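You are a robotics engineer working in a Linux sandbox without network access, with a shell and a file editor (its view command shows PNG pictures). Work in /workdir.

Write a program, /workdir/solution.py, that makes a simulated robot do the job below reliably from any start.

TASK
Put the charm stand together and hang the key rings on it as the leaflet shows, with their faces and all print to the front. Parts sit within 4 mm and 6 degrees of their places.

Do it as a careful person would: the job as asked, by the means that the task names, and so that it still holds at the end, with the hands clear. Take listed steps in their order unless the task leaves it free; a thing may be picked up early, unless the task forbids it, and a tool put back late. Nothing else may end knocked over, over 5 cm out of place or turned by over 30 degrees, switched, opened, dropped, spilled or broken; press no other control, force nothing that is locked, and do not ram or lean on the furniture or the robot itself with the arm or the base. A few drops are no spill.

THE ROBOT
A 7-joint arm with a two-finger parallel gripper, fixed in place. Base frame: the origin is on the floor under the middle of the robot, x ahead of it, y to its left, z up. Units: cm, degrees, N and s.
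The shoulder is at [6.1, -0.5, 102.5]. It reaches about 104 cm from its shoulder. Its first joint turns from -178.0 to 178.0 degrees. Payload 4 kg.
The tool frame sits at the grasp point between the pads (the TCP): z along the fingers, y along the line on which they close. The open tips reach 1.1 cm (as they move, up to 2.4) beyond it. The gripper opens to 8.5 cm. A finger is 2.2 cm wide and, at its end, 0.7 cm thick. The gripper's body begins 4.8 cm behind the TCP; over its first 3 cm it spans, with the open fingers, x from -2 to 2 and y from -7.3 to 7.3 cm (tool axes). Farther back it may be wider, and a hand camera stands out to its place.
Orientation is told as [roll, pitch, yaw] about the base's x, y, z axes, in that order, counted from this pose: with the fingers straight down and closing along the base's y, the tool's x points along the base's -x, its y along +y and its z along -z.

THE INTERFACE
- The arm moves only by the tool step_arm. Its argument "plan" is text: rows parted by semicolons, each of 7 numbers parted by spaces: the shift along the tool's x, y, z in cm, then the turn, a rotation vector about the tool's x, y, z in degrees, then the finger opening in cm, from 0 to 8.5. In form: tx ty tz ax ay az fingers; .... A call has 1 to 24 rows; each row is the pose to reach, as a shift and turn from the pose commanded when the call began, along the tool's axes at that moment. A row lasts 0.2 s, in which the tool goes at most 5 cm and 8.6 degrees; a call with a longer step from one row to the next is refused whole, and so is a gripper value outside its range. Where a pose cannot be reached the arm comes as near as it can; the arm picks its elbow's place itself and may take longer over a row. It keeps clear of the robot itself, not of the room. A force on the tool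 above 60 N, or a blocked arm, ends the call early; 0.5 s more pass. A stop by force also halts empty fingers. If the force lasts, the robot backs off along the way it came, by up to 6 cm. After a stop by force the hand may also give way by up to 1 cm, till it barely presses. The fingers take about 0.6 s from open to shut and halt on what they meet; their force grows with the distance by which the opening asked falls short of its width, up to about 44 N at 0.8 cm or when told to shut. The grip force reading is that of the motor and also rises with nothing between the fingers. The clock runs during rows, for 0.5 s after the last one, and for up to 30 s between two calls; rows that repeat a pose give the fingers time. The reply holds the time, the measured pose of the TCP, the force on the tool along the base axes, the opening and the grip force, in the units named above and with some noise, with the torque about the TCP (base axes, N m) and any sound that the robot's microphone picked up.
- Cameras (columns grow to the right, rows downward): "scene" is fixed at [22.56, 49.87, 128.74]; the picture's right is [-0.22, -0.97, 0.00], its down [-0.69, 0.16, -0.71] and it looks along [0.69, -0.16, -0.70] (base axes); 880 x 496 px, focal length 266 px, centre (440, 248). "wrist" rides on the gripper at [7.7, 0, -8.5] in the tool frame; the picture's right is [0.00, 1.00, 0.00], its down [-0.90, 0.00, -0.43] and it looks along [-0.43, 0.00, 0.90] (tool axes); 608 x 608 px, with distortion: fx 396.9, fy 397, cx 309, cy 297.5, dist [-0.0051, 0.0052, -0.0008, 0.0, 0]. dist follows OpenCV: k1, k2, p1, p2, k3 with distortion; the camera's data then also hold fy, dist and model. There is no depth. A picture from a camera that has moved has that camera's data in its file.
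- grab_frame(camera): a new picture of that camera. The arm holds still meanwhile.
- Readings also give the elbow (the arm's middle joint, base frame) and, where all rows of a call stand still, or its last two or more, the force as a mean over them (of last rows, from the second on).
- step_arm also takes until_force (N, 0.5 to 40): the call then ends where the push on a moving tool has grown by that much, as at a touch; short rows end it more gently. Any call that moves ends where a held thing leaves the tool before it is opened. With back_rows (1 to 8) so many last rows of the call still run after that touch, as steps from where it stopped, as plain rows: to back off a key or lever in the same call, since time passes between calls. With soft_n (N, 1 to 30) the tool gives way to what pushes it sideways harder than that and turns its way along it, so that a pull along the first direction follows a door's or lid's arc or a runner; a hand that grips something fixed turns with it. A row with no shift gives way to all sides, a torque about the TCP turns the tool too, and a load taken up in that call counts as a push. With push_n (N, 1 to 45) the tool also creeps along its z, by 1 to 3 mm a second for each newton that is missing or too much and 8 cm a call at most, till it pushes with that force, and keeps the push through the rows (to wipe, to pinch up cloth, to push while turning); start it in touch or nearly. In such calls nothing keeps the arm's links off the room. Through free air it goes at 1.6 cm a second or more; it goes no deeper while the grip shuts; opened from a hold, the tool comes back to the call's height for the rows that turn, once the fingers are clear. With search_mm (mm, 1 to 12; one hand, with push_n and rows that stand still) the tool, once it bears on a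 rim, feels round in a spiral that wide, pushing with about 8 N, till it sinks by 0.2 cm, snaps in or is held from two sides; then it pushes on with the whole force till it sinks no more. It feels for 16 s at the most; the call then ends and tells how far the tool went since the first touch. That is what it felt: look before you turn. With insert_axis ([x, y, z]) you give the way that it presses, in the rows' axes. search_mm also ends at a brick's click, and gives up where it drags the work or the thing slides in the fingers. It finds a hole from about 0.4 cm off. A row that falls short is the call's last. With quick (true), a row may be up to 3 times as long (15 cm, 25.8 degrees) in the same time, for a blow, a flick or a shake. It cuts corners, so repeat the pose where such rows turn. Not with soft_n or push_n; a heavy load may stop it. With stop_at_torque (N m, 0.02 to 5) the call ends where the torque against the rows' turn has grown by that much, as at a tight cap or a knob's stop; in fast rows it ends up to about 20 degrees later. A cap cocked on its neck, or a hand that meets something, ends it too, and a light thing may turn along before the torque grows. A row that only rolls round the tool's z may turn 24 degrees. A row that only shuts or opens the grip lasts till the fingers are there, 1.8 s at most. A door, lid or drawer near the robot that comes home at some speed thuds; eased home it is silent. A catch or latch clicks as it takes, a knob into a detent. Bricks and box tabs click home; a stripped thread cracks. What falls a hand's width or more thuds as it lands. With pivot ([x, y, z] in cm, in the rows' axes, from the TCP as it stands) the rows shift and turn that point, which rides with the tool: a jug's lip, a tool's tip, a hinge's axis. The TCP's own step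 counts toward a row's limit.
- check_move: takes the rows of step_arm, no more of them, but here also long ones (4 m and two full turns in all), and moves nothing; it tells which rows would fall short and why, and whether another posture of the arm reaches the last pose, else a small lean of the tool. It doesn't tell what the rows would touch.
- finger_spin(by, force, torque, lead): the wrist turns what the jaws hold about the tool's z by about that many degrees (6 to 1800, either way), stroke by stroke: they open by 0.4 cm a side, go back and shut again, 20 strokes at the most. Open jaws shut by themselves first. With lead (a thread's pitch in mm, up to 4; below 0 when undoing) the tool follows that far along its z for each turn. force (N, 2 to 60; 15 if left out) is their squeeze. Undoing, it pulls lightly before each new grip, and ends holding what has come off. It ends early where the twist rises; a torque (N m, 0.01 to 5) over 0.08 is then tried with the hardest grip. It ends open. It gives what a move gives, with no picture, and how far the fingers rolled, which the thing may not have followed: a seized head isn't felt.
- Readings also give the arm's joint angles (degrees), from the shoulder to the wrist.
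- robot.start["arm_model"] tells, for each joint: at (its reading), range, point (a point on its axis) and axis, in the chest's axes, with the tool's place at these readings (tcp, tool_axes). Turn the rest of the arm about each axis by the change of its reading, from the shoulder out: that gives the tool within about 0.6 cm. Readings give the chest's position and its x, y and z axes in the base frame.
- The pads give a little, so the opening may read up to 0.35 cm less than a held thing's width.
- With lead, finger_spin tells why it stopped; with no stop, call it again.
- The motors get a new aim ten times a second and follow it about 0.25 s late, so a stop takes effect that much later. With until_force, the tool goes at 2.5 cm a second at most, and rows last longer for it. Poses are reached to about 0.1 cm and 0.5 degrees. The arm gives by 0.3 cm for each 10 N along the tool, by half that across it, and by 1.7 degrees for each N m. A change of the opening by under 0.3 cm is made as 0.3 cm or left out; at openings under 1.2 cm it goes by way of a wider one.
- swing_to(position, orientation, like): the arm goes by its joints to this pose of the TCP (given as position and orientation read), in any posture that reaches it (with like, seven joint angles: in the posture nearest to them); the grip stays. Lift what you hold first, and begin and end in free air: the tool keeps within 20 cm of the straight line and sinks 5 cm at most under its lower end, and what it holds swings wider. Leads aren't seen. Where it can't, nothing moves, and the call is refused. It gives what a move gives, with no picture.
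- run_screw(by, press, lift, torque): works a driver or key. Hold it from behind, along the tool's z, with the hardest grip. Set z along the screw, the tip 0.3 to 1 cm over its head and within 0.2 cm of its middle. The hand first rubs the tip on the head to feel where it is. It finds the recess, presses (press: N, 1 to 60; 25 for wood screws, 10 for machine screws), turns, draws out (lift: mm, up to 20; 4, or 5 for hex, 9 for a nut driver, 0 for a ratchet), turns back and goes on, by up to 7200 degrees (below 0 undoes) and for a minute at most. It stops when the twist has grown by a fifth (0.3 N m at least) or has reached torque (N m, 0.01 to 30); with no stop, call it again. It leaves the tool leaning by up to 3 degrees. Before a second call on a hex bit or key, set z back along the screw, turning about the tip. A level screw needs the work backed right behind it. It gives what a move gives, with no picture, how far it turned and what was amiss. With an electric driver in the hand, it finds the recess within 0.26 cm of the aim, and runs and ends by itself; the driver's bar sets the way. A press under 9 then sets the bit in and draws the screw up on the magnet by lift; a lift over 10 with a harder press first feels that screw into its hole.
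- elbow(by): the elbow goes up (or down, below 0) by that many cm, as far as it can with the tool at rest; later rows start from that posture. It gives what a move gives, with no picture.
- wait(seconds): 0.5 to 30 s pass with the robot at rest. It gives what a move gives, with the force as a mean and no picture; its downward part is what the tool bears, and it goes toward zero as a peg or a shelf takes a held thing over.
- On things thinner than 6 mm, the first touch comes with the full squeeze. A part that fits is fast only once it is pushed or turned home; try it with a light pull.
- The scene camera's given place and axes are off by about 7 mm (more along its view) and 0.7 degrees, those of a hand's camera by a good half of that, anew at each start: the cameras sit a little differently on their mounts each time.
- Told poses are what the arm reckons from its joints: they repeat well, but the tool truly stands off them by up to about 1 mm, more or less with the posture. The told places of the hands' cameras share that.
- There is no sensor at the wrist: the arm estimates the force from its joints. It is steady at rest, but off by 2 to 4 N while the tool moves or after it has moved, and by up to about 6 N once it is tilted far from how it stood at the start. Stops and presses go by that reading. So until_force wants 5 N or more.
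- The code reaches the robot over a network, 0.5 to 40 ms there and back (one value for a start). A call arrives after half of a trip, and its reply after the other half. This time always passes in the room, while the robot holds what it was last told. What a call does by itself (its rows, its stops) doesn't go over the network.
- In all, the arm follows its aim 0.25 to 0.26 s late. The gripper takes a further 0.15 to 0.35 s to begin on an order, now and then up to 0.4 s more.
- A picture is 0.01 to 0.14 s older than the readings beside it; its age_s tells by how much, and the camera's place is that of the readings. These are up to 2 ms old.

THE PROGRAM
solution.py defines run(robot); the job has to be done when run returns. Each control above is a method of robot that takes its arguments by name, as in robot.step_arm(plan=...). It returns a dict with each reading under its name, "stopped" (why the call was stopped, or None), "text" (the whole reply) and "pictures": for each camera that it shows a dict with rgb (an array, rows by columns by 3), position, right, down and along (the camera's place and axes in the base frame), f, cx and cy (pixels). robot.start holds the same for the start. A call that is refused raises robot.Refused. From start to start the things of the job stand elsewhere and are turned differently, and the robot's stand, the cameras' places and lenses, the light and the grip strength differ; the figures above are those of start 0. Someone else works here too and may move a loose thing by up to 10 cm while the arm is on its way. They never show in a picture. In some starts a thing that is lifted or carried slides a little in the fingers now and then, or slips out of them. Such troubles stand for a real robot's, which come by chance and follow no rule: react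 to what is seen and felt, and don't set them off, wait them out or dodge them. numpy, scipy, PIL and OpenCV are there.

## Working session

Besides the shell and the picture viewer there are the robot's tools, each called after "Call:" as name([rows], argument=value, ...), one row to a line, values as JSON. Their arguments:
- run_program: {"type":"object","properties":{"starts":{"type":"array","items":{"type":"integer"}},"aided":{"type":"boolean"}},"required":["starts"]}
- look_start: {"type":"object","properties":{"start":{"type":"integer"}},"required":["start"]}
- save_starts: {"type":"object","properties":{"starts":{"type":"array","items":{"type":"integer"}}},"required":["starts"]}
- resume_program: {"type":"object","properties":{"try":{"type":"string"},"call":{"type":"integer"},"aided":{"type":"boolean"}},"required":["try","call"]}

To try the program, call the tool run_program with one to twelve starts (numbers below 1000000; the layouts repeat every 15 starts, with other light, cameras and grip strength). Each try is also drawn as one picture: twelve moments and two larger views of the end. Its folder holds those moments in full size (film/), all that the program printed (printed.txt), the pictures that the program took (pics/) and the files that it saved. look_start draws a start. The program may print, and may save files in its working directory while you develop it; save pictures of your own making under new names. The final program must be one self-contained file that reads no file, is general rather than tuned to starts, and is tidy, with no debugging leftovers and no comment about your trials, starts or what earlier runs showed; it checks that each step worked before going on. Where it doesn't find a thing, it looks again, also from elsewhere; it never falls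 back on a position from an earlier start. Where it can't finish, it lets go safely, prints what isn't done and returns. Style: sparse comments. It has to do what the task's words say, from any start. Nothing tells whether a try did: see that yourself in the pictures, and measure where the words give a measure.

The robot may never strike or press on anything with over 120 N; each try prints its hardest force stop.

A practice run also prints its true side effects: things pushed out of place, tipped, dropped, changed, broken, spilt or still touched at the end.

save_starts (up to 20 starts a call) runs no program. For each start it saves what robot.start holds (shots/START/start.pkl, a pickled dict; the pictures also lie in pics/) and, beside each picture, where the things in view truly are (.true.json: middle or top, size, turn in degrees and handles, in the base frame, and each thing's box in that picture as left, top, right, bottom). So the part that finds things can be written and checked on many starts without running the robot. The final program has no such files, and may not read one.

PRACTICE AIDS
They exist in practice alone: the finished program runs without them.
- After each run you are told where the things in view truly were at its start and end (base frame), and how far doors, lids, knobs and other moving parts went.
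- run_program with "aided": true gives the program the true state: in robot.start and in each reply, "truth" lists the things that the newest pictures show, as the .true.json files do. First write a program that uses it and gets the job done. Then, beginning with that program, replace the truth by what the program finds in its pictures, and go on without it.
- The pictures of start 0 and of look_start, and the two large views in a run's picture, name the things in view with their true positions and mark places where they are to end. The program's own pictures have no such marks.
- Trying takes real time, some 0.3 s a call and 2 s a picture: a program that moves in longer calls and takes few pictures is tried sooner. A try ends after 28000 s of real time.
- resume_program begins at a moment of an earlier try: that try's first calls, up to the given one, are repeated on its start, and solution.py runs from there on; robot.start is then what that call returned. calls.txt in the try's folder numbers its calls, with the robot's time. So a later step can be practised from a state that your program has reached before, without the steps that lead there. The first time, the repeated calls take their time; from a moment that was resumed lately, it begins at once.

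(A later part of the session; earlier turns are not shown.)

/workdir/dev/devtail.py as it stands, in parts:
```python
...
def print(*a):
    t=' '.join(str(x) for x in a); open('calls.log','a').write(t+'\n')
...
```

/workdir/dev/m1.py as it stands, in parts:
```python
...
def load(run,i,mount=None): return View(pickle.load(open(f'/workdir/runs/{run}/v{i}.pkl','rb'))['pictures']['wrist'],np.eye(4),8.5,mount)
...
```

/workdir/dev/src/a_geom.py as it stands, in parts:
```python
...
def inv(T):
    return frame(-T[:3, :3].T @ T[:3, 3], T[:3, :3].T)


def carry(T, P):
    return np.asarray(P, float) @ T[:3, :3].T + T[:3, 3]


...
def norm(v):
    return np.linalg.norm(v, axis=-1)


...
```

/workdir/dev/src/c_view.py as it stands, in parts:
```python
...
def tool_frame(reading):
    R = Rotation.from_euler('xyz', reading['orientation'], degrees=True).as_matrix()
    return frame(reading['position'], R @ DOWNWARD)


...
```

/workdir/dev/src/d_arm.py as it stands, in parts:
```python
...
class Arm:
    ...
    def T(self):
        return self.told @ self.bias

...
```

Call:
run_program(starts=[2,3,6,9], aided=true)

```text
start 2: the program ran to its end; ended at 593 s after 286 calls; force stops 0; side effects: none; picture: runs/020_start2/film.png
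truly, at the start (base frame, cm): slotted stand base middle [66.0, 36.2, 75.2], turned -162.0 degrees; stepped side panel middle [73.7, 17.1, 85.4], turned -44.0 degrees; stepped side panel middle [79.1, 11.8, 85.4], turned -44.0 degrees; peg rail middle [45.9, 48.0, 76.1], turned 42.0 degrees; peg rail middle [41.9, 52.5, 76.1], turned 42.0 degrees; header sign middle [37.0, 58.0, 78.4], turned 42.0 degrees; price tag middle [60.1, 1.7, 76.5], turned -59.0 degrees; pink clay dish middle [92.6, 8.0, 75.1], turned 76.0 degrees; green clay dish middle [81.3, -1.3, 75.1], turned -35.0 degrees; orange cat key ring middle [37.6, 19.2, 77.3], turned -30.0 degrees; green cat key ring middle [53.8, 10.1, 77.3], turned -30.0 degrees; orange cat key ring middle [43.0, 16.2, 77.3], turned -30.0 degrees; green cat key ring middle [48.4, 13.1, 77.3], turned -30.0 degrees; blue bear key ring middle [46.0, 21.4, 77.3], turned -30.0 degrees; yellow bear key ring middle [51.4, 18.3, 77.3], turned -30.0 degrees; blue bear key ring middle [56.8, 15.3, 77.3], turned -30.0 degrees
truly, at the end (base frame, cm): slotted stand base middle [61.1, 34.4, 75.2], turned -23.0 degrees; stepped side panel middle [52.0, 41.5, 85.4], turned -23.0 degrees; stepped side panel middle [72.6, 32.8, 85.4], turned -23.0 degrees; peg rail middle [62.2, 36.9, 95.1], turned -23.0 degrees; peg rail middle [60.6, 33.2, 86.3], turned -23.0 degrees; header sign middle [63.7, 40.5, 97.5], turned -23.0 degrees; price tag middle [58.5, 28.3, 77.5], turned -23.0 degrees; pink clay dish middle [53.3, 31.7, 77.0], turned 112.0 degrees; green clay dish middle [64.7, 27.0, 77.0], turned 2.0 degrees; orange cat key ring middle [62.6, 31.6, 84.4], turned -31.0 degrees; green cat key ring middle [67.4, 30.1, 84.4], turned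 -22.0 degrees; orange cat key ring middle [53.5, 35.8, 84.4], turned -23.0 degrees; green cat key ring middle [58.1, 33.9, 84.4], turned -26.0 degrees; blue bear key ring middle [55.2, 39.5, 93.2], turned -24.0 degrees; yellow bear key ring middle [59.8, 37.4, 93.2], turned -24.0 degrees; blue bear key ring middle [64.4, 35.5, 93.2], turned -26.0 degrees

start 3: the program crashed; ended at 501 s after 228 calls; force stops 0; side effects: none; picture: runs/020_start3/film.png
truly, at the start (base frame, cm): slotted stand base middle [56.7, 32.2, 75.2], turned 162.0 degrees; stepped side panel middle [76.2, 17.2, 85.4], turned -43.0 degrees; stepped side panel middle [81.7, 12.0, 85.4], turned -43.0 degrees; peg rail middle [35.5, 42.3, 76.1], turned 41.0 degrees; peg rail middle [31.5, 46.8, 76.1], turned 41.0 degrees; header sign middle [26.7, 52.3, 78.4], turned 41.0 degrees; price tag middle [68.2, 2.9, 76.5], turned -17.0 degrees; pink clay dish middle [58.6, -5.3, 75.1], turned 91.0 degrees; green clay dish middle [76.1, -4.4, 75.1], turned 163.0 degrees; orange cat key ring middle [37.2, 18.7, 77.3], turned -55.0 degrees; green cat key ring middle [47.8, 3.4, 77.3], turned -55.0 degrees; orange cat key ring middle [40.7, 13.6, 77.3], turned -55.0 degrees; green cat key ring middle [44.2, 8.5, 77.3], turned -55.0 degrees; blue bear key ring middle [45.7, 17.0, 77.3], turned -55.0 degrees; yellow bear key ring middle [49.2, 11.9, 77.3], turned -55.0 degrees; blue bear key ring middle [52.7, 6.8, 77.3], turned -55.0 degrees
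truly, at the end (base frame, cm): slotted stand base middle [54.9, 34.7, 75.2], turned -19.0 degrees; stepped side panel middle [45.4, 41.6, 85.7], turned -19.0 degrees; stepped side panel middle [66.6, 34.3, 85.7], turned -19.0 degrees; peg rail middle [56.1, 38.1, 95.4], turned -19.0 degrees; peg rail middle [54.6, 33.9, 86.8], turned -19.0 degrees; header sign middle [57.4, 41.9, 97.5], turned -19.0 degrees; price tag middle [52.7, 28.5, 77.5], turned -19.0 degrees; pink clay dish middle [47.2, 31.5, 77.0], turned 167.0 degrees; green clay dish middle [59.0, 27.6, 77.0], turned -171.0 degrees; orange cat key ring middle [47.4, 36.2, 84.9], turned -36.0 degrees; green cat key ring middle [52.1, 32.2, 79.3], turned -11.0 degrees; orange cat key ring middle [40.7, 13.6, 77.3], turned -55.0 degrees; green cat key ring middle [44.2, 8.5, 77.3], turned -55.0 degrees; blue bear key ring middle [45.7, 17.0, 77.3], turned -55.0 degrees; yellow bear key ring middle [49.2, 11.9, 77.3], turned -55.0 degrees; blue bear key ring middle [52.7, 6.8, 77.3], turned -55.0 degrees
Traceback (most recent call last):
  File "solution.py", line 1557, in run
    try: _run(LOG)
         ~~~~^^^^^
  File "solution.py", line 1532, in run
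    save(j,f's{k}'); j.do(parts,place)
                     ~~~~^^^^^^^^^^^^^
  File "solution.py", line 1487, in do
    merit, part, way = self.best_way(parts, place)
                       ~~~~~~~~~~~~~^^^^^^^^^^^^^^
  File "solution.py", line 1313, in best_way
    merit = way.merit(part.shape, part.T, self.base.T, solids)
  File "solution.py", line 1020, in merit
    taking, setting = self.taking(start), self.setting(base)
                                          ~~~~~~~~~~~~^^^^^^
  File "solution.py", line 1015, in setting
    placed = [base @ T @ self.grasp for T in self.path]
              ~~~~~^~~
ValueError: matmul: Input operand 0 does not have enough dimensions (has 0, gufunc core with signature (n?,k),(k,m?)->(n?,m?) requires 1)

start 6: the program ran to its end; ended at 587 s after 281 calls; force stops 0; side effects: none; picture: runs/020_start6/film.png
truly, at the start (base frame, cm): slotted stand base middle [70.3, 33.5, 75.2], turned 53.0 degrees; stepped side panel middle [83.2, 15.2, 85.4], turned -57.0 degrees; stepped side panel middle [87.4, 8.8, 85.4], turned -57.0 degrees; peg rail middle [41.4, 36.5, 76.1], turned 31.0 degrees; peg rail middle [38.3, 41.7, 76.1], turned 31.0 degrees; header sign middle [34.6, 48.0, 78.4], turned 31.0 degrees; price tag middle [72.2, 9.2, 76.5], turned -22.0 degrees; pink clay dish middle [78.0, -12.5, 75.1], turned -81.0 degrees; green clay dish middle [69.6, -4.1, 75.1], turned 40.0 degrees; orange cat key ring middle [44.2, 25.3, 77.3], turned -61.0 degrees; green cat key ring middle [53.2, 9.0, 77.3], turned -61.0 degrees; orange cat key ring middle [47.2, 19.8, 77.3], turned -61.0 degrees; green cat key ring middle [50.2, 14.4, 77.3], turned -61.0 degrees; blue bear key ring middle [52.4, 22.7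, 77.3], turned -61.0 degrees; yellow bear key ring middle [55.4, 17.3, 77.3], turned -61.0 degrees; blue bear key ring middle [58.4, 11.9, 77.3], turned -61.0 degrees
truly, at the end (base frame, cm): slotted stand base middle [69.4, 33.6, 75.2], turned -11.0 degrees; stepped side panel middle [59.0, 38.7, 85.4], turned -11.0 degrees; stepped side panel middle [81.0, 34.4, 85.4], turned -11.0 degrees; peg rail middle [69.9, 36.3, 95.1], turned -11.0 degrees; peg rail middle [69.2, 32.3, 86.3], turned -11.0 degrees; header sign middle [70.7, 40.1, 97.5], turned -11.0 degrees; price tag middle [68.5, 28.9, 76.5], turned -11.0 degrees; pink clay dish middle [62.2, 29.4, 77.0], turned -32.0 degrees; green clay dish middle [74.5, 27.0, 77.0], turned 88.0 degrees; orange cat key ring middle [61.7, 33.5, 84.4], turned -11.0 degrees; green cat key ring middle [66.6, 32.5, 84.4], turned -10.0 degrees; orange cat key ring middle [71.5, 31.5, 84.4], turned -16.0 degrees; green cat key ring middle [76.4, 30.5, 84.4], turned -11.0 degrees; blue bear key ring middle [62.6, 37.5, 93.2], turned -10.0 degrees; yellow bear key ring middle [77.3, 34.5, 93.2], turned -11.0 degrees; blue bear key ring middle [72.4, 35.5, 93.2], turned -11.0 degrees

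start 9: the program ran to its end; ended at 567 s after 270 calls; force stops 0; side effects: none; picture: runs/020_start9/film.png
truly, at the start (base frame, cm): slotted stand base middle [56.2, 38.9, 75.2], turned -3.0 degrees; stepped side panel middle [75.0, 25.1, 85.4], turned -48.0 degrees; stepped side panel middle [80.1, 19.4, 85.4], turned -48.0 degrees; peg rail middle [33.8, 46.8, 76.1], turned 44.0 degrees; peg rail middle [29.6, 51.2, 76.1], turned 44.0 degrees; header sign middle [24.6, 56.5, 78.4], turned 44.0 degrees; price tag middle [61.6, 8.7, 76.5], turned -23.0 degrees; pink clay dish middle [70.5, -6.5, 75.1], turned 152.0 degrees; green clay dish middle [82.9, 8.2, 75.1], turned -160.0 degrees; orange cat key ring middle [26.8, 26.3, 77.3], turned -48.0 degrees; green cat key ring middle [39.2, 12.5, 77.3], turned -48.0 degrees; orange cat key ring middle [30.9, 21.7, 77.3], turned -48.0 degrees; green cat key ring middle [35.1, 17.1, 77.3], turned -48.0 degrees; blue bear key ring middle [35.4, 25.7, 77.3], turned -48.0 degrees; yellow bear key ring middle [39.5, 21.1, 77.3], turned -48.0 degrees; blue bear key ring middle [43.7, 16.5, 77.3], turned -48.0 degrees
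truly, at the end (base frame, cm): slotted stand base middle [56.3, 39.2, 75.2], turned -2.0 degrees; stepped side panel middle [45.2, 42.7, 85.4], turned -2.0 degrees; stepped side panel middle [67.6, 41.9, 85.4], turned -2.0 degrees; peg rail middle [56.4, 42.0, 95.1], turned -2.0 degrees; peg rail middle [56.3, 38.0, 86.3], turned -2.0 degrees; header sign middle [56.5, 45.9, 97.5], turned -2.0 degrees; price tag middle [56.0, 32.7, 77.5], turned -2.0 degrees; pink clay dish middle [49.8, 34.1, 77.0], turned -151.0 degrees; green clay dish middle [62.3, 33.5, 77.0], turned -103.0 degrees; orange cat key ring middle [48.8, 37.2, 84.4], turned -26.0 degrees; green cat key ring middle [53.7, 37.8, 84.4], turned -8.0 degrees; orange cat key ring middle [58.8, 36.7, 84.4], turned -6.0 degrees; green cat key ring middle [63.8, 36.4, 84.4], turned -1.0 degrees; blue bear key ring middle [58.8, 41.4, 93.2], turned 6.0 degrees; yellow bear key ring middle [63.8, 41.3, 93.2], turned -2.0 degrees; blue bear key ring middle [49.0, 41.8, 93.2], turned -4.0 degrees
```

```bash
cd /workdir; python3 dev/ends.py 020 | cut -c1-200
cat > dev/slips.py <<'E'
# true in-hand slips per carry: python3 dev/slips.py 020
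exec(open('/workdir/dev/m1.py').read())
for d in sorted(glob.glob(f'/workdir/runs/{sys.argv[1]}*'),key=lambda s:int(s.split('start')[1])):
    L=pickle.load(open(d+'/log.pkl','rb')); cur=None; out=[]; n=0
    for i,(nm,k,r) in enumerate(L):
        if nm!='step_arm' or not r.get('truth'): continue
        shut=float(k['plan'].split()[-1])<.1; T=tool_frame(r)
        if not shut: cur=None; continue
        if cur is None:
            n+=1; t=min(r['truth'],key=lambda t:norm(np.array(t['centre'])[:2]-T[:2,3])+.1*abs(t['centre'][2]-T[2,3])); cur=[t['name'],carry(inv(T),t['centre']),i,r['time'],T]; continue
        c=[t for t in r['truth'] if t['name']==cur[0]]
        if 'left the tool' in r['text']: out.append(f'#{i} grip{n} {cur[0]} LEFT dt={r["time"]-cur[3]:.1f} dz={T[2,3]-cur[4][2,3]:.1f} dxy={norm(T[:2,3]-cur[4][:2,3]):.1f} '+str([(t['centre'],t['tilt']) for t in c]))
        if not c: continue
        t=min(c,key=lambda t:norm(carry(T,cur[1])-t['centre'])); e=t['centre']-carry(T,cur[1])
        if norm(e)>.4 and norm(e)<5.5 and 'base' not in cur[0]: out.append(f'#{i} grip{n} {cur[0]} {e.round(1)} tilt {t["tilt"]} dt={r["time"]-cur[3]:.1f} dz={T[2,3]-cur[4][2,3]:.1f} {"uf" if "until_force" in k else ""}'); cur[1]=carry(inv(T),t['centre'])
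    print(d.split('/')[-1]); print(''.join('   '+o+'\n' for o in out[:8]),end='')
E
python3 dev/slips.py 019;python3 dev/slips.py 020
```

```text
== 020_start2 16 steps
   rail3: 4 offs off [ 0.07 -0.01 1.39 0.02 -0.02 -0.15]
   orange10: placed [-0.04 0.16 -0.03 3.74 -0.79 -2.88] 0.43 191
== 020_start3 11 steps
   pink5:   #135 step_ t=331 p=[58.47, 8.79, 82.11] w=1.67 F=[1, -2, -2] q=[-21, 40, -28, 119, 22, -6, 13] stopped in row 5: the held thing left the tool; the commanded pose is now the measured one
   pink5:  #135 step_ t=331 p=[58.47, 8.79, 82.11] w=1.67 F=[1, -2, -2] q=[-21, 40, -28, 119, 22, -6, 13] stopped in row 5: the held thing left the tool; the commanded pose is now the measured one TRO
   pink5:  ! DROP pink dish [59.2 9.3 79. ]
   pink5:  ! search pink dish [59.6 3.1 74. ]
   orange9: placed [-0.1 0.28 -0.06 2.81 -0.44 0.2 ] 0.53 153
   green10: load [-0.07 -0. -2.87 -0. 0.7 -0. ] 0.98 244 3.76 SLID
   green10: look base [-0.26 1.45 0.46 -0.24 -0. -3.29] 0.32 1730
   green10: look base [-0.26 1.45 0.46 -0.24 -0. -3.29] 0.32 1730 TROUBLE lost base
   green10:  ! search base None
== 020_start6 16 steps
   rail3: 4 offs off [ 0.01 -0.01 1.63 -0.05 -0. 0.17]
   price7: load [-0.11 -0. -1.09 0. 1.59 0.05] 0.99 97 5.0 SLID
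   price7: placed [ 0.03 0.28 0.01 -0.65 0.72 4.21] 0.41 90
   blue12: load [-0.09 0. -0.24 0. 4.85 0. ] 0.89 248 4.05 SLID
   yellow13: load [-0. 0. 0.27 -0. 5.06 -0.04] 0.93 243 4.05 SLID
   yellow13: look base [-0.02 -0.04 0.07 0.07 0.14 0.1 ] 0.57 2825
   blue14: load [-0.08 0. -0.15 -0. 4.76 -0.01] 0.84 249 4.05 SLID
== 020_start9 16 steps
   rail3: 4 offs off [ 0.01 0.02 1.58 -0.12 -0.01 0.03]
   orange8: placed [-0.41 0.14 -0.04 -1.61 -1.33 -0.81] 0.23 150
   green9: placed [ 0.19 0.11 -0.03 1.95 1.01 1.57] 0.56 166
   orange10: look base [-0.02 0.05 0.03 0.08 0.1 0.07] 0.58 1426
   orange10: placed [-0. 0.39 -0.14 -2.09 0.03 0.08] 0.33 117
   green11: placed [-0.06 0.11 -0.05 -1.74 -0.06 0.42] 0.4 126
   yellow13: look base [ 0.07 0.05 0.03 0.02 -0.01 0.04] 0.59 1978
   yellow13: placed [-0.11 -0.1 0.01 0.34 -0.1 4.19] 0.53 227
   blue14: look base [-0. -0.04 -0.04 -0.1 -0.16 0.03] 0.55 2058
   blue14: look base [ 0.02 0.02 0.01 0.07 0.02 -0.02] 0.56 1475
   blue14: placed [ 0.03 -0.07 0. 0.11 0.51 6.07] 0.58 228
   yellow15: look base [ 0.04 0.01 -0.03 0.08 -0.11 -0.05] 0.53 1810
   yellow15: look base [-0.03 -0. 0.02 0.01 0.04 0.04] 0.58 1375
   yellow15: look base [ 0.01 0.01 0.05 -0. 0.04 -0.05] 0.57 2435
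   yellow15: placed [ 0.31 -0.36 0.03 -3.36 0.77 -0.47] 0.69 231
019_start0
   #220 grip14 pink clay dish [-0.   0.  -3.5] tilt 0 dt=2.5 dz=3.5 uf
019_start2
   #95 grip6 header sign [-0.  -0.1 -0.6] tilt 1 dt=6.7 dz=26.8 
019_start3
   #83 grip5 peg rail [-0.  -0.1 -0.4] tilt 1 dt=10.2 dz=18.4 
   #149 grip9 green clay dish LEFT dt=4.7 dz=7.6 dxy=20.5 [([59.2, 15.1, 75.1], 180)]
019_start4
   #276 grip17 pink clay dish [-0.   0.  -3.6] tilt 0 dt=2.5 dz=3.6 uf
019_start5
   #246 grip15 yellow bear key ring [ 0.  -0.  -3.4] tilt 0 dt=2.5 dz=3.4 uf
019_start6
   #32 grip2 stepped side panel [-0.2 -0.1 -1.1] tilt 0 dt=2.4 dz=3.4 uf
   #45 grip2 stepped side panel [ 0.1  0.4 -0.2] tilt 8 dt=29.6 dz=2.8 uf
020_start2
   #276 grip17 pink clay dish [ 0.1  0.  -3.5] tilt 0 dt=2.4 dz=3.5 uf
020_start3
   #107 grip6 peg rail [-0.   0.  -0.4] tilt 1 dt=9.9 dz=23.5 
   #135 grip8 pink clay dish LEFT dt=4.2 dz=5.0 dxy=14.3 [([59.6, 3.1, 75.1], 0)]
020_start6
   #241 grip15 yellow bear key ring [-0.  -0.  -3.5] tilt 0 dt=2.5 dz=3.5 uf
020_start9
   #230 grip14 blue bear key ring [-0.   0.1 -3.5] tilt 0 dt=2.5 dz=3.5 uf
```

```bash
cd /workdir && wc -l dev/src/* && ls dev runs
```

```text
  169 dev/src/a_geom.py
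  196 dev/src/b_shapes.py
  165 dev/src/c2_find.py
  176 dev/src/c_view.py
  154 dev/src/d_arm.py
  106 dev/src/e2_ways.py
  104 dev/src/e3_drag.py
  118 dev/src/e_world.py
  338 dev/src/f_job.py
 1526 total
dev:
build.py
c2_old.py
devtail.py
ends.py
leaf0.npy
leaflet0.npy
leaflet1.npy
leaflet10.npy
leaflet11.npy
leaflet12.npy
leaflet13.npy
leaflet14.npy
leaflet2.npy
leaflet3.npy
leaflet4.npy
leaflet5.npy
leaflet6.npy
leaflet7.npy
leaflet8.npy
leaflet9.npy
lib0.py
m1.py
m10.py
m2.py
m3.py
m4.py
m5.py
m6.py
m7.py
m8.py
m9.py
meas0.py
mont.py
mount0.npy
mount0_fine.npy
mount1.npy
mount10.npy
mount11.npy
mount12.npy
mount13.npy
mount14.npy
mount2.npy
mount3.npy
mount4.npy
mount5.npy
mount6.npy
mount7.npy
mount8.npy
mount9.npy
slips.py
src
t1.py
t10.py
t11.py
t12.py
t13.py
t2.py
t20.py
t21.py
t22.py
t23.py
t24.py
t25.py
t26.py
t27.py
t3.py
t4.py
t5.py
t6.py
t7.py
t8.py
t9.py
world0.pkl
world1.pkl
world10.pkl
world11.pkl
world12.pkl
world13.pkl
world14.pkl
world2.pkl
world3.pkl
world4.pkl
world5.pkl
world6.pkl
world7.pkl
world8.pkl
world9.pkl
x1.py
x2.py
x3.py
x4.py
x5.py
x6.py
x7.py
x_survey.py

runs:
002_start0
003_start3
004_start0
005_start0
005_start1
006_start10
006_start11
006_start12
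006_start13
006_start2
006_start3
006_start4
006_start5
006_start6
006_start7
006_start8
006_start9
007_start14
008_start0
009_start0
010_start0
011_start0
012_start0
013_start1
014_start1
015_start1
016_start9
017_start1
018_start1
019_start0
019_start2
019_start3
019_start4
019_start5
019_start6
020_start2
020_start3
020_start6
020_start9
```

```bash
cd /workdir && cat dev/src/a_geom.py dev/src/b_shapes.py
```

```text
"""Builds the charm stand of the leaflet and hangs the key rings on it. Units: cm, degrees, N."""
import itertools

import cv2
import numpy as np
from scipy import fft, sparse
from scipy.sparse.csgraph import dijkstra
from scipy.spatial import ConvexHull
from scipy.spatial.transform import Rotation

X, Y, Z = np.eye(3)
TABLE = 74.0


class Trouble(Exception):
    """A step that can't be done."""


# ---------------------------------------------------------------- frames

def turn(vector):
    return cv2.Rodrigues(np.radians(np.asarray(vector, float)))[0]


def turn_of(R):
    return Rotation.from_matrix(R[:3, :3]).as_rotvec(degrees=True)


def frame(p=(0, 0, 0), R=None):
    T = np.eye(4)
    T[:3, 3] = p
    if R is not None:
        T[:3, :3] = R
    return T


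def shift(x=0.0, y=0.0, z=0.0):
    return frame((x, y, z))


def flat(x, y, yaw, z=TABLE):
    return frame((x, y, z), turn(Z * yaw))


def nudge(d):
    return frame(d[:3], turn(d[3:6]))


def inv(T):
    return frame(-T[:3, :3].T @ T[:3, 3], T[:3, :3].T)


def carry(T, P):
    return np.asarray(P, float) @ T[:3, :3].T + T[:3, 3]


def gap(A, B):
    """Shift and turn from A to B, in A's axes."""
    D = inv(A) @ B
    return np.r_[D[:3, 3], turn_of(D)]


def yaw_of(T):
    return np.degrees(np.arctan2(T[1, 0], T[0, 0]))


def wrap(a):
    return (a + 180.0) % 360.0 - 180.0


def norm(v):
    return np.linalg.norm(v, axis=-1)


def heading(a):
    return np.array([np.cos(np.radians(a)), np.sin(np.radians(a)), 0.0])


# ---------------------------------------------------------------- shapes

class Shape:
    """Edge samples for fitting to pictures, and boxes for hiding and for clearance.

    A sample has a point P, a tangent T, a darker side D if that is known, and a radius R if it is a wire's side."""

    def __init__(self, pitch=0.3, on_hand=False):
        self.pitch, self.on_hand = pitch, on_hand
        self.P, self.T, self.D = (np.zeros((0, 3)) for _ in range(3))
        self.edge, self.R = np.zeros(0, int), np.zeros(0)
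        self.boxes = np.zeros((0, 2, 3))

    def samples(self, P, T, dark=0.0, radius=0.0):
        self.edge = np.r_[self.edge, np.full(len(P), self.edge[-1] + 1 if len(self.edge) else 0)]
        self.P = np.r_[self.P, P]
        self.T = np.r_[self.T, T + 0 * P]
        self.D = np.r_[self.D, dark + 0 * P]
        self.R = np.r_[self.R, radius + 0 * P[:, 0]]
        return self

    def wire(self, radius):
        """Makes the last edge the middle of a round wire."""
        last = self.edge == self.edge[-1]
        self.R[last] = radius
        return self.samples(self.P[last], self.T[last], radius=-radius)

    def curve(self, points):
        points = np.array(points, float)
        gone = np.r_[0, np.cumsum(norm(np.diff(points, axis=0)))]
        P = np.stack([np.interp(np.arange(0, gone[-1], self.pitch), gone, c) for c in points.T], 1)
        T = np.gradient(P, axis=0)
        return self.samples(P, T / norm(T)[:, None])

    def line(self, a, b, dark=0.0):
        a, b = np.array(a, float), np.array(b, float)
        n = max(3, int(norm(b - a) / self.pitch))
        t = (np.arange(n) + 1.0) / (n + 1)
        return self.samples(a + t[:, None] * (b - a), (b - a) / norm(b - a), dark)

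    def rect(self, x, y, z, dark=False):
        c = np.array([(x[0], y[0], z), (x[1], y[0], z), (x[1], y[1], z), (x[0], y[1], z)], float)
        for a, b in zip(c, np.roll(c, -1, 0)):
            self.line(a, b, np.cross(Z, b - a) / norm(b - a) * dark)
        return self

    def circle(self, centre, r, u=X, v=Y, dark=False):
        a = np.linspace(0, 2 * np.pi, max(12, int(2 * np.pi * r / self.pitch)), endpoint=False)[:, None]
        out = np.cos(a) * u + np.sin(a) * v
        return self.samples(centre + r * out, np.cos(a) * v - np.sin(a) * u, -out * dark)

    def prism(self, outline, u, v, w, half):
        c = np.array([a * u + b * v for a, b in outline])
        for a, b in zip(c, np.roll(c, -1, 0)):
            self.line(a - w * half, a + w * half)
            if norm(b - a) > 0.28:
                self.line(a - w * half, b - w * half).line(a + w * half, b + w * half)
        return self

    def box(self, x, y, z):
        lo_hi = np.sort(np.array([x, y, z], float), axis=1).T
        self.boxes = np.r_[self.boxes, [[lo_hi.mean(0), (lo_hi[1] - lo_hi[0]) / 2]]]
        return self

    @property
    def outline(self):
        """Points all round it."""
        corners = self.boxes[:, None, 0] + self.boxes[:, None, 1] * list(itertools.product((-1, 1), repeat=3))
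        return np.r_[corners.reshape(-1, 3), self.P[::6]]

    def slab(self, x, y, top):
        self.rect((-x, x), (-y, y), top).box((-x, x), (-y, y), (0, top))
        return self


def blocked(eye, P, T, boxes, grow=-0.02):
    """Which points the boxes (in frame T) hide from the eye."""
    Ti = inv(T)
    o = carry(Ti, eye)
    d = carry(Ti, P) - o
    d = np.where(np.abs(d) < 1e-9, 1e-9, d)[:, None]
    a = (boxes[:, 0] - boxes[:, 1] - grow - o) / d
    b = (boxes[:, 0] + boxes[:, 1] + grow - o) / d
    near, far = np.minimum(a, b).max(2), np.maximum(a, b).min(2)
    return ((near < far) & (near < 1) & (far > 0)).any(1)


def box_distance(P, T, boxes):
    q = np.abs(carry(inv(T), P)[..., None, :] - boxes[:, 0]) - boxes[:, 1]
    return (norm(np.maximum(q, 0)) + np.minimum(q.max(-1), 0)).min(-1)


# ---------------------------------------------------------------- the kit
# Each part has x to the right, y to the back and z up from its foot.

BASE_TOP, SLOT_X, SLOT_Y, RECESS, TAG_SLOT_Y = 2.4, 11.2, 3.0, (6.2, -5.5), -6.6
TAB, STEP_TOP, PANEL_TOP, NOTCH = 1.9, 13.1, 21.9, 1.43
NOTCHES = ((-3.0, STEP_TOP), (1.0, PANEL_TOP), (3.6, PANEL_TOP))
RAIL_TOP, HEADER_TOP, PEGS, PEG_Z = 3.2, 7.8, (-7.5, -2.5, 2.5, 7.5), 2.2
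HALF = 0.45
RING_Z, RING_R, HANG = 4.55, 1.22, 0.87
TAG_DEPTH, RECESS_DEPTH, LAP = 1.0, 0.5, 2 * NOTCH
TAG_TOP, DISH_TOP, DISH_R, HOLDER_TOP = 4.2, 2.2, 2.6, 1.5
LEAFLET_REST = frame(Z * (TABLE + 0.55), turn(X * -30))
RACK_SLOTS = [(x, y) for y in (-3.0, 3.0) for x in (-9.3, -3.1, 3.1, 9.3)]


def notch(middle, rim, floor):
    side = [(0.65, rim), (0.48, rim + 0.17 * np.sign(floor - rim)), (0.48, floor)]
    return [(middle - d, z) for d, z in side] + [(middle + d, z) for d, z in side[::-1]]


def base_shape():
    s = Shape().slab(13.5, 8.5, BASE_TOP)
    for side in (-1, 1):
        s.rect(side * SLOT_X + np.array([-0.48, 0.48]), (SLOT_Y - 3.52, SLOT_Y + 3.52), BASE_TOP, dark=True)
        s.circle((side * RECESS[0], RECESS[1], BASE_TOP), 2.15, dark=True)
    return s.rect((-2.55, 2.55), (TAG_SLOT_Y - 0.18, TAG_SLOT_Y + 0.18), BASE_TOP, dark=True)


def panel_shape():
    low, mid, high = (notch(y, top, top - NOTCH) for y, top in NOTCHES)
    outline = [(-5.2, TAB), (-5.2, STEP_TOP), *low, (-0.8, STEP_TOP), (-0.8, PANEL_TOP), *mid, *high,
               (5.2, PANEL_TOP), (5.2, TAB)]
    s = Shape(0.25).prism(outline, Y, Z, X, HALF)
    for (y0, z0), (y1, z1) in zip(outline, outline[1:]):
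        if y0 != y1:
            s.box((-HALF, HALF), (y0, y1), (TAB, min(z0, z1)))
    return s.box((-HALF, HALF), (-3.5, 3.5), (0, TAB + 1))


def board_shape(top):
    outline = [(-13, 0), *notch(-SLOT_X, 0, NOTCH), *notch(SLOT_X, 0, NOTCH), (13, 0)]
    s = Shape(0.25).prism(outline + [(13, top), (-13, top)], X, Z, Y, HALF)
    for (x0, z0), (x1, z1) in zip(outline, outline[1:]):
        if x0 != x1:
            s.box((x0, x1), (-HALF, HALF), (max(z0, z1), top))
    return s


def rail_shape():
    s = board_shape(RAIL_TOP)
    for x in PEGS:
        for r, y0, y1 in ((0.225, -0.5, -2.6), (0.4, -2.65, -3.15)):
            s.line((x, y0, PEG_Z), (x, y1, PEG_Z)).wire(r)
            s.box((x - 0.8 * r, x + 0.8 * r), (y0, y1), (PEG_Z - 0.8 * r, PEG_Z + 0.8 * r))
    return s


def rack_shape():
    s = Shape().slab(12.5, 4.5, HOLDER_TOP)
    for x, y in RACK_SLOTS:
        s.rect((x - 2.1, x + 2.1), (y - 0.51, y + 0.51), HOLDER_TOP, dark=True)
    return s


def tag_shape():
    s = Shape(0.2).prism([(-2.5, 0), (2.5, 0), (2.5, TAG_TOP), (-2.5, TAG_TOP)], X, Z, Y, 0.15)
    return s.box((-2.5, 2.5), (-0.15, 0.15), (0, TAG_TOP))


def dish_shape():
    s = Shape(0.25).circle(Z * DISH_TOP, DISH_R).circle(Z * DISH_TOP, 2.27)
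    for x, y in ((2.6, 1.0), (2.3, 1.8), (1.8, 2.3), (1.0, 2.6)):
        s.box((-x, x), (-y, y), (0, DISH_TOP - 0.05))
    return s


def charm_shape(ear):
    s = Shape(0.15).circle(Z * RING_Z, RING_R, X, Z).wire(0.09)
    half = [(0, 0), (0.8, 0.03), (1.3, 0.16), (1.65, 0.42), (1.83, 0.8), (1.88, 1.4), *ear, (0.8, 2.8), (0.2, 2.83)]
    for side in (-1, 1):
        for y in (-0.37, 0.37):
            s.curve([(side * x, y, z) for x, z in half])
        s.circle((side * 1.45, -0.43, 2.68), 0.21, X, Z).circle((side * 0.82, -0.43, 1.8), 0.16, X, Z, dark=True)
    s.circle((0, -0.43, 1.0), 0.55, X, Z)
    for x, z in ((1.0, (0.05, 2.8)), (1.5, (0.3, 3.0)), (1.8, (0.8, 2.7))):
        s.box((-x, x), (-0.39, 0.39), z)
    return s


def leaflet_shape():
    s = Shape(0.6).line((-21, 0, 0), (21, 0, 0))
    for x in (-21, 21):
        s.line((x, 0, 0), (x, 0, 20))
    for z in (0.9, 13.9):
        s.line((-20.1, 0, z), (20.1, 0, z))
    return s.box((-21, 21), (0.05, 12), (0, 29.7))


def group(members):
    """One shape made of several (shape, frame), all squarely set to it."""
    s = Shape()
    for shape, T in members:
        for e in np.unique(shape.edge):
            i = shape.edge == e
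            s.samples(carry(T, shape.P[i]), shape.T[i] @ T[:3, :3].T, shape.D[i] @ T[:3, :3].T, shape.R[i])
        s.boxes = np.r_[s.boxes, np.stack([carry(T, shape.boxes[:, 0]), shape.boxes[:, 1] @ np.abs(T[:3, :3].T)], 1)]
    return s


BASE, PANEL, RAIL, HEADER, RACK = base_shape(), panel_shape(), rail_shape(), board_shape(HEADER_TOP), rack_shape()
TAG, DISH, LEAFLET = tag_shape(), dish_shape(), leaflet_shape()
CAT = charm_shape([(1.86, 2.1), (1.78, 2.8), (1.62, 3.42)])
BEAR = charm_shape([(1.84, 2.2), (1.99, 2.6), (1.9, 2.98), (1.6, 3.18), (1.25, 3.16), (1.0, 2.98)])
PANEL_BLOCK, TAG_BLOCK = Shape().slab(6.5, 5.0, 2.4), Shape(0.2).slab(3.5, 1.8, HOLDER_TOP)
BOARD_BLOCK = Shape().box((-3.5, 3.5), (-8, 8), (0, 1.6))
POT = Shape(0.25).circle(Z * 3.1, 1.7).box((-1.7, 1.7), (-1.0, 1.0), (0, 3.05)).box((-1.0, 1.0), (-1.7, 1.7), (0, 3.05))
PANEL_SEATS = [shift(-3.8, 0, 0.5), shift(3.8, 0, 0.5)]
BOARD_SEATS = [shift(0, y, 0.5) for y in (-6.0, 0.0, 6.0)]
TAG_SEAT = shift(z=0.4)

# Where the leaflet puts the parts, in the base's frame.
PANEL_PLACES = [shift(side * SLOT_X, SLOT_Y, BASE_TOP - TAB) for side in (-1, 1)]
BOARD_PLACES = [shift(0, SLOT_Y + y, BASE_TOP - TAB + top - LAP) for y, top in NOTCHES]
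DISH_PLACES = {'pink': shift(-RECESS[0], RECESS[1], BASE_TOP - RECESS_DEPTH),
               'green': shift(RECESS[0], RECESS[1], BASE_TOP - RECESS_DEPTH)}
TAG_PLACE = shift(0, TAG_SLOT_Y, BASE_TOP - TAG_DEPTH)
CHARM_PLACES = [(colour, rail @ shift(x, -1.7, PEG_Z - HANG - RING_Z))
                for rail, row in zip(BOARD_PLACES, (('orange', 'green') * 2, ('blue', 'yellow') * 2))
                for x, colour in zip(PEGS, row)]


# ---------------------------------------------------------------- the hand

PIXEL_ORIGIN = -0.5


def tip_reach(width):
    """How far the finger tips stand beyond the TCP."""
    return np.sqrt(5.75 ** 2 - (width / 2 - 0.57) ** 2) - 3.3


def finger_balls(width):
    h, e = width / 2, tip_reach(width)
    a = 0.8 * (1 - width / 8.5)
    inner, outer = (h + 0.75, e - 4.45), (h + 2.45, e - 5.1)
    knuckle = (3.06 + 3.15 * np.cos(a) + 0.38 * np.sin(a), -8.35 + 3.15 * np.sin(a) - 0.38 * np.cos(a))
    rods = [((h + 0.36, e - 0.36), (h + 0.7, e - 3.4), 0.36, 0.7, 1.1, 6), (inner, outer, 0.7, 0.6, 1.5, 3),
            ((1.32, -7.75), inner, 0.65, 0.65, 2.0, 6), (outer, knuckle, 0.6, 0.75, 2.0, 6),
            (knuckle, (3.06, -8.35), 0.75, 0.9, 1.5, 3)]
    balls = []
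    for p, q, r0, r1, half, count in rods:
        for t in np.linspace(0, 1, count):
            (y, z), r = np.add(p, t * np.subtract(q, p)), r0 + t * (r1 - r0)
            balls += [(x, side * y, z, r) for x in (r - half, 0, half - r) for side in (-1, 1)]
    return np.array(balls)


def body_balls():
    balls = [(0, y, -6.6, 1.9) for y in (-1.5, 0, 1.5)]
    balls += [(x, y, -5.3, 0.55) for x in (-1.2, 1.2) for y in np.linspace(-1.6, 1.6, 5)]
    balls += [(0, 0, -z, 3.9) for z in np.arange(10.5, 32, 2.5)]
    balls += [(2.6 * np.cos(a), 2.6 * np.sin(a), -9.2, 1.3) for a in np.arange(0, 6.2, np.pi / 4)]
    balls += [(8.2, 0, -9.6, 2.0), (6.0, 0, -11.0, 1.0)]
    balls += [(-4.9, y, z, 1.4) for y in (-0.7, 0.7) for z in (-9.1, -10.8)]
    balls += [(5.7, y, -15.2, 1.8) for y in (-3.4, -1.1, 1.1, 3.4)]
    return np.array(balls)


BODY_BALLS, PAD_BALLS = body_balls(), 36


def hand_balls(width):
    """The hand as spheres (x, y, z, radius) in the tool's frame."""
    return np.r_[finger_balls(width), BODY_BALLS]


def hand_depth(view):
    """For each pixel, how far off the hand is there."""
    depth = np.full(view.rgb.shape[:2], 1e4, np.float32)
    balls = hand_balls(view.width)
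    balls = balls[(balls[:, 2] > -10) & (balls[:, 0] < 5)]
    Q = carry(inv(view.cam) @ view.tool, balls[:, :3])
    for q, uv, r in sorted(zip(Q, view.pixels(Q), balls[:, 3]), key=lambda ball: ball[2] - ball[0][2]):
        if q[2] > 2:
            cv2.circle(depth, (int(uv[0]), int(uv[1])), int((r + 0.2) * view.f[0] / q[2]), q[2] - r - 0.5, -1)
    return depth


def pad_shape(width):
    s = Shape(0.15, on_hand=True)
    e = tip_reach(width)
    for y in (-width / 2, width / 2):
        s.line((0.9, y, e - 0.02), (-0.7, y, e - 0.02), -Z).line((-1.05, y, e - 0.4), (-1.05, y, e - 3.5), X)
    return s
```

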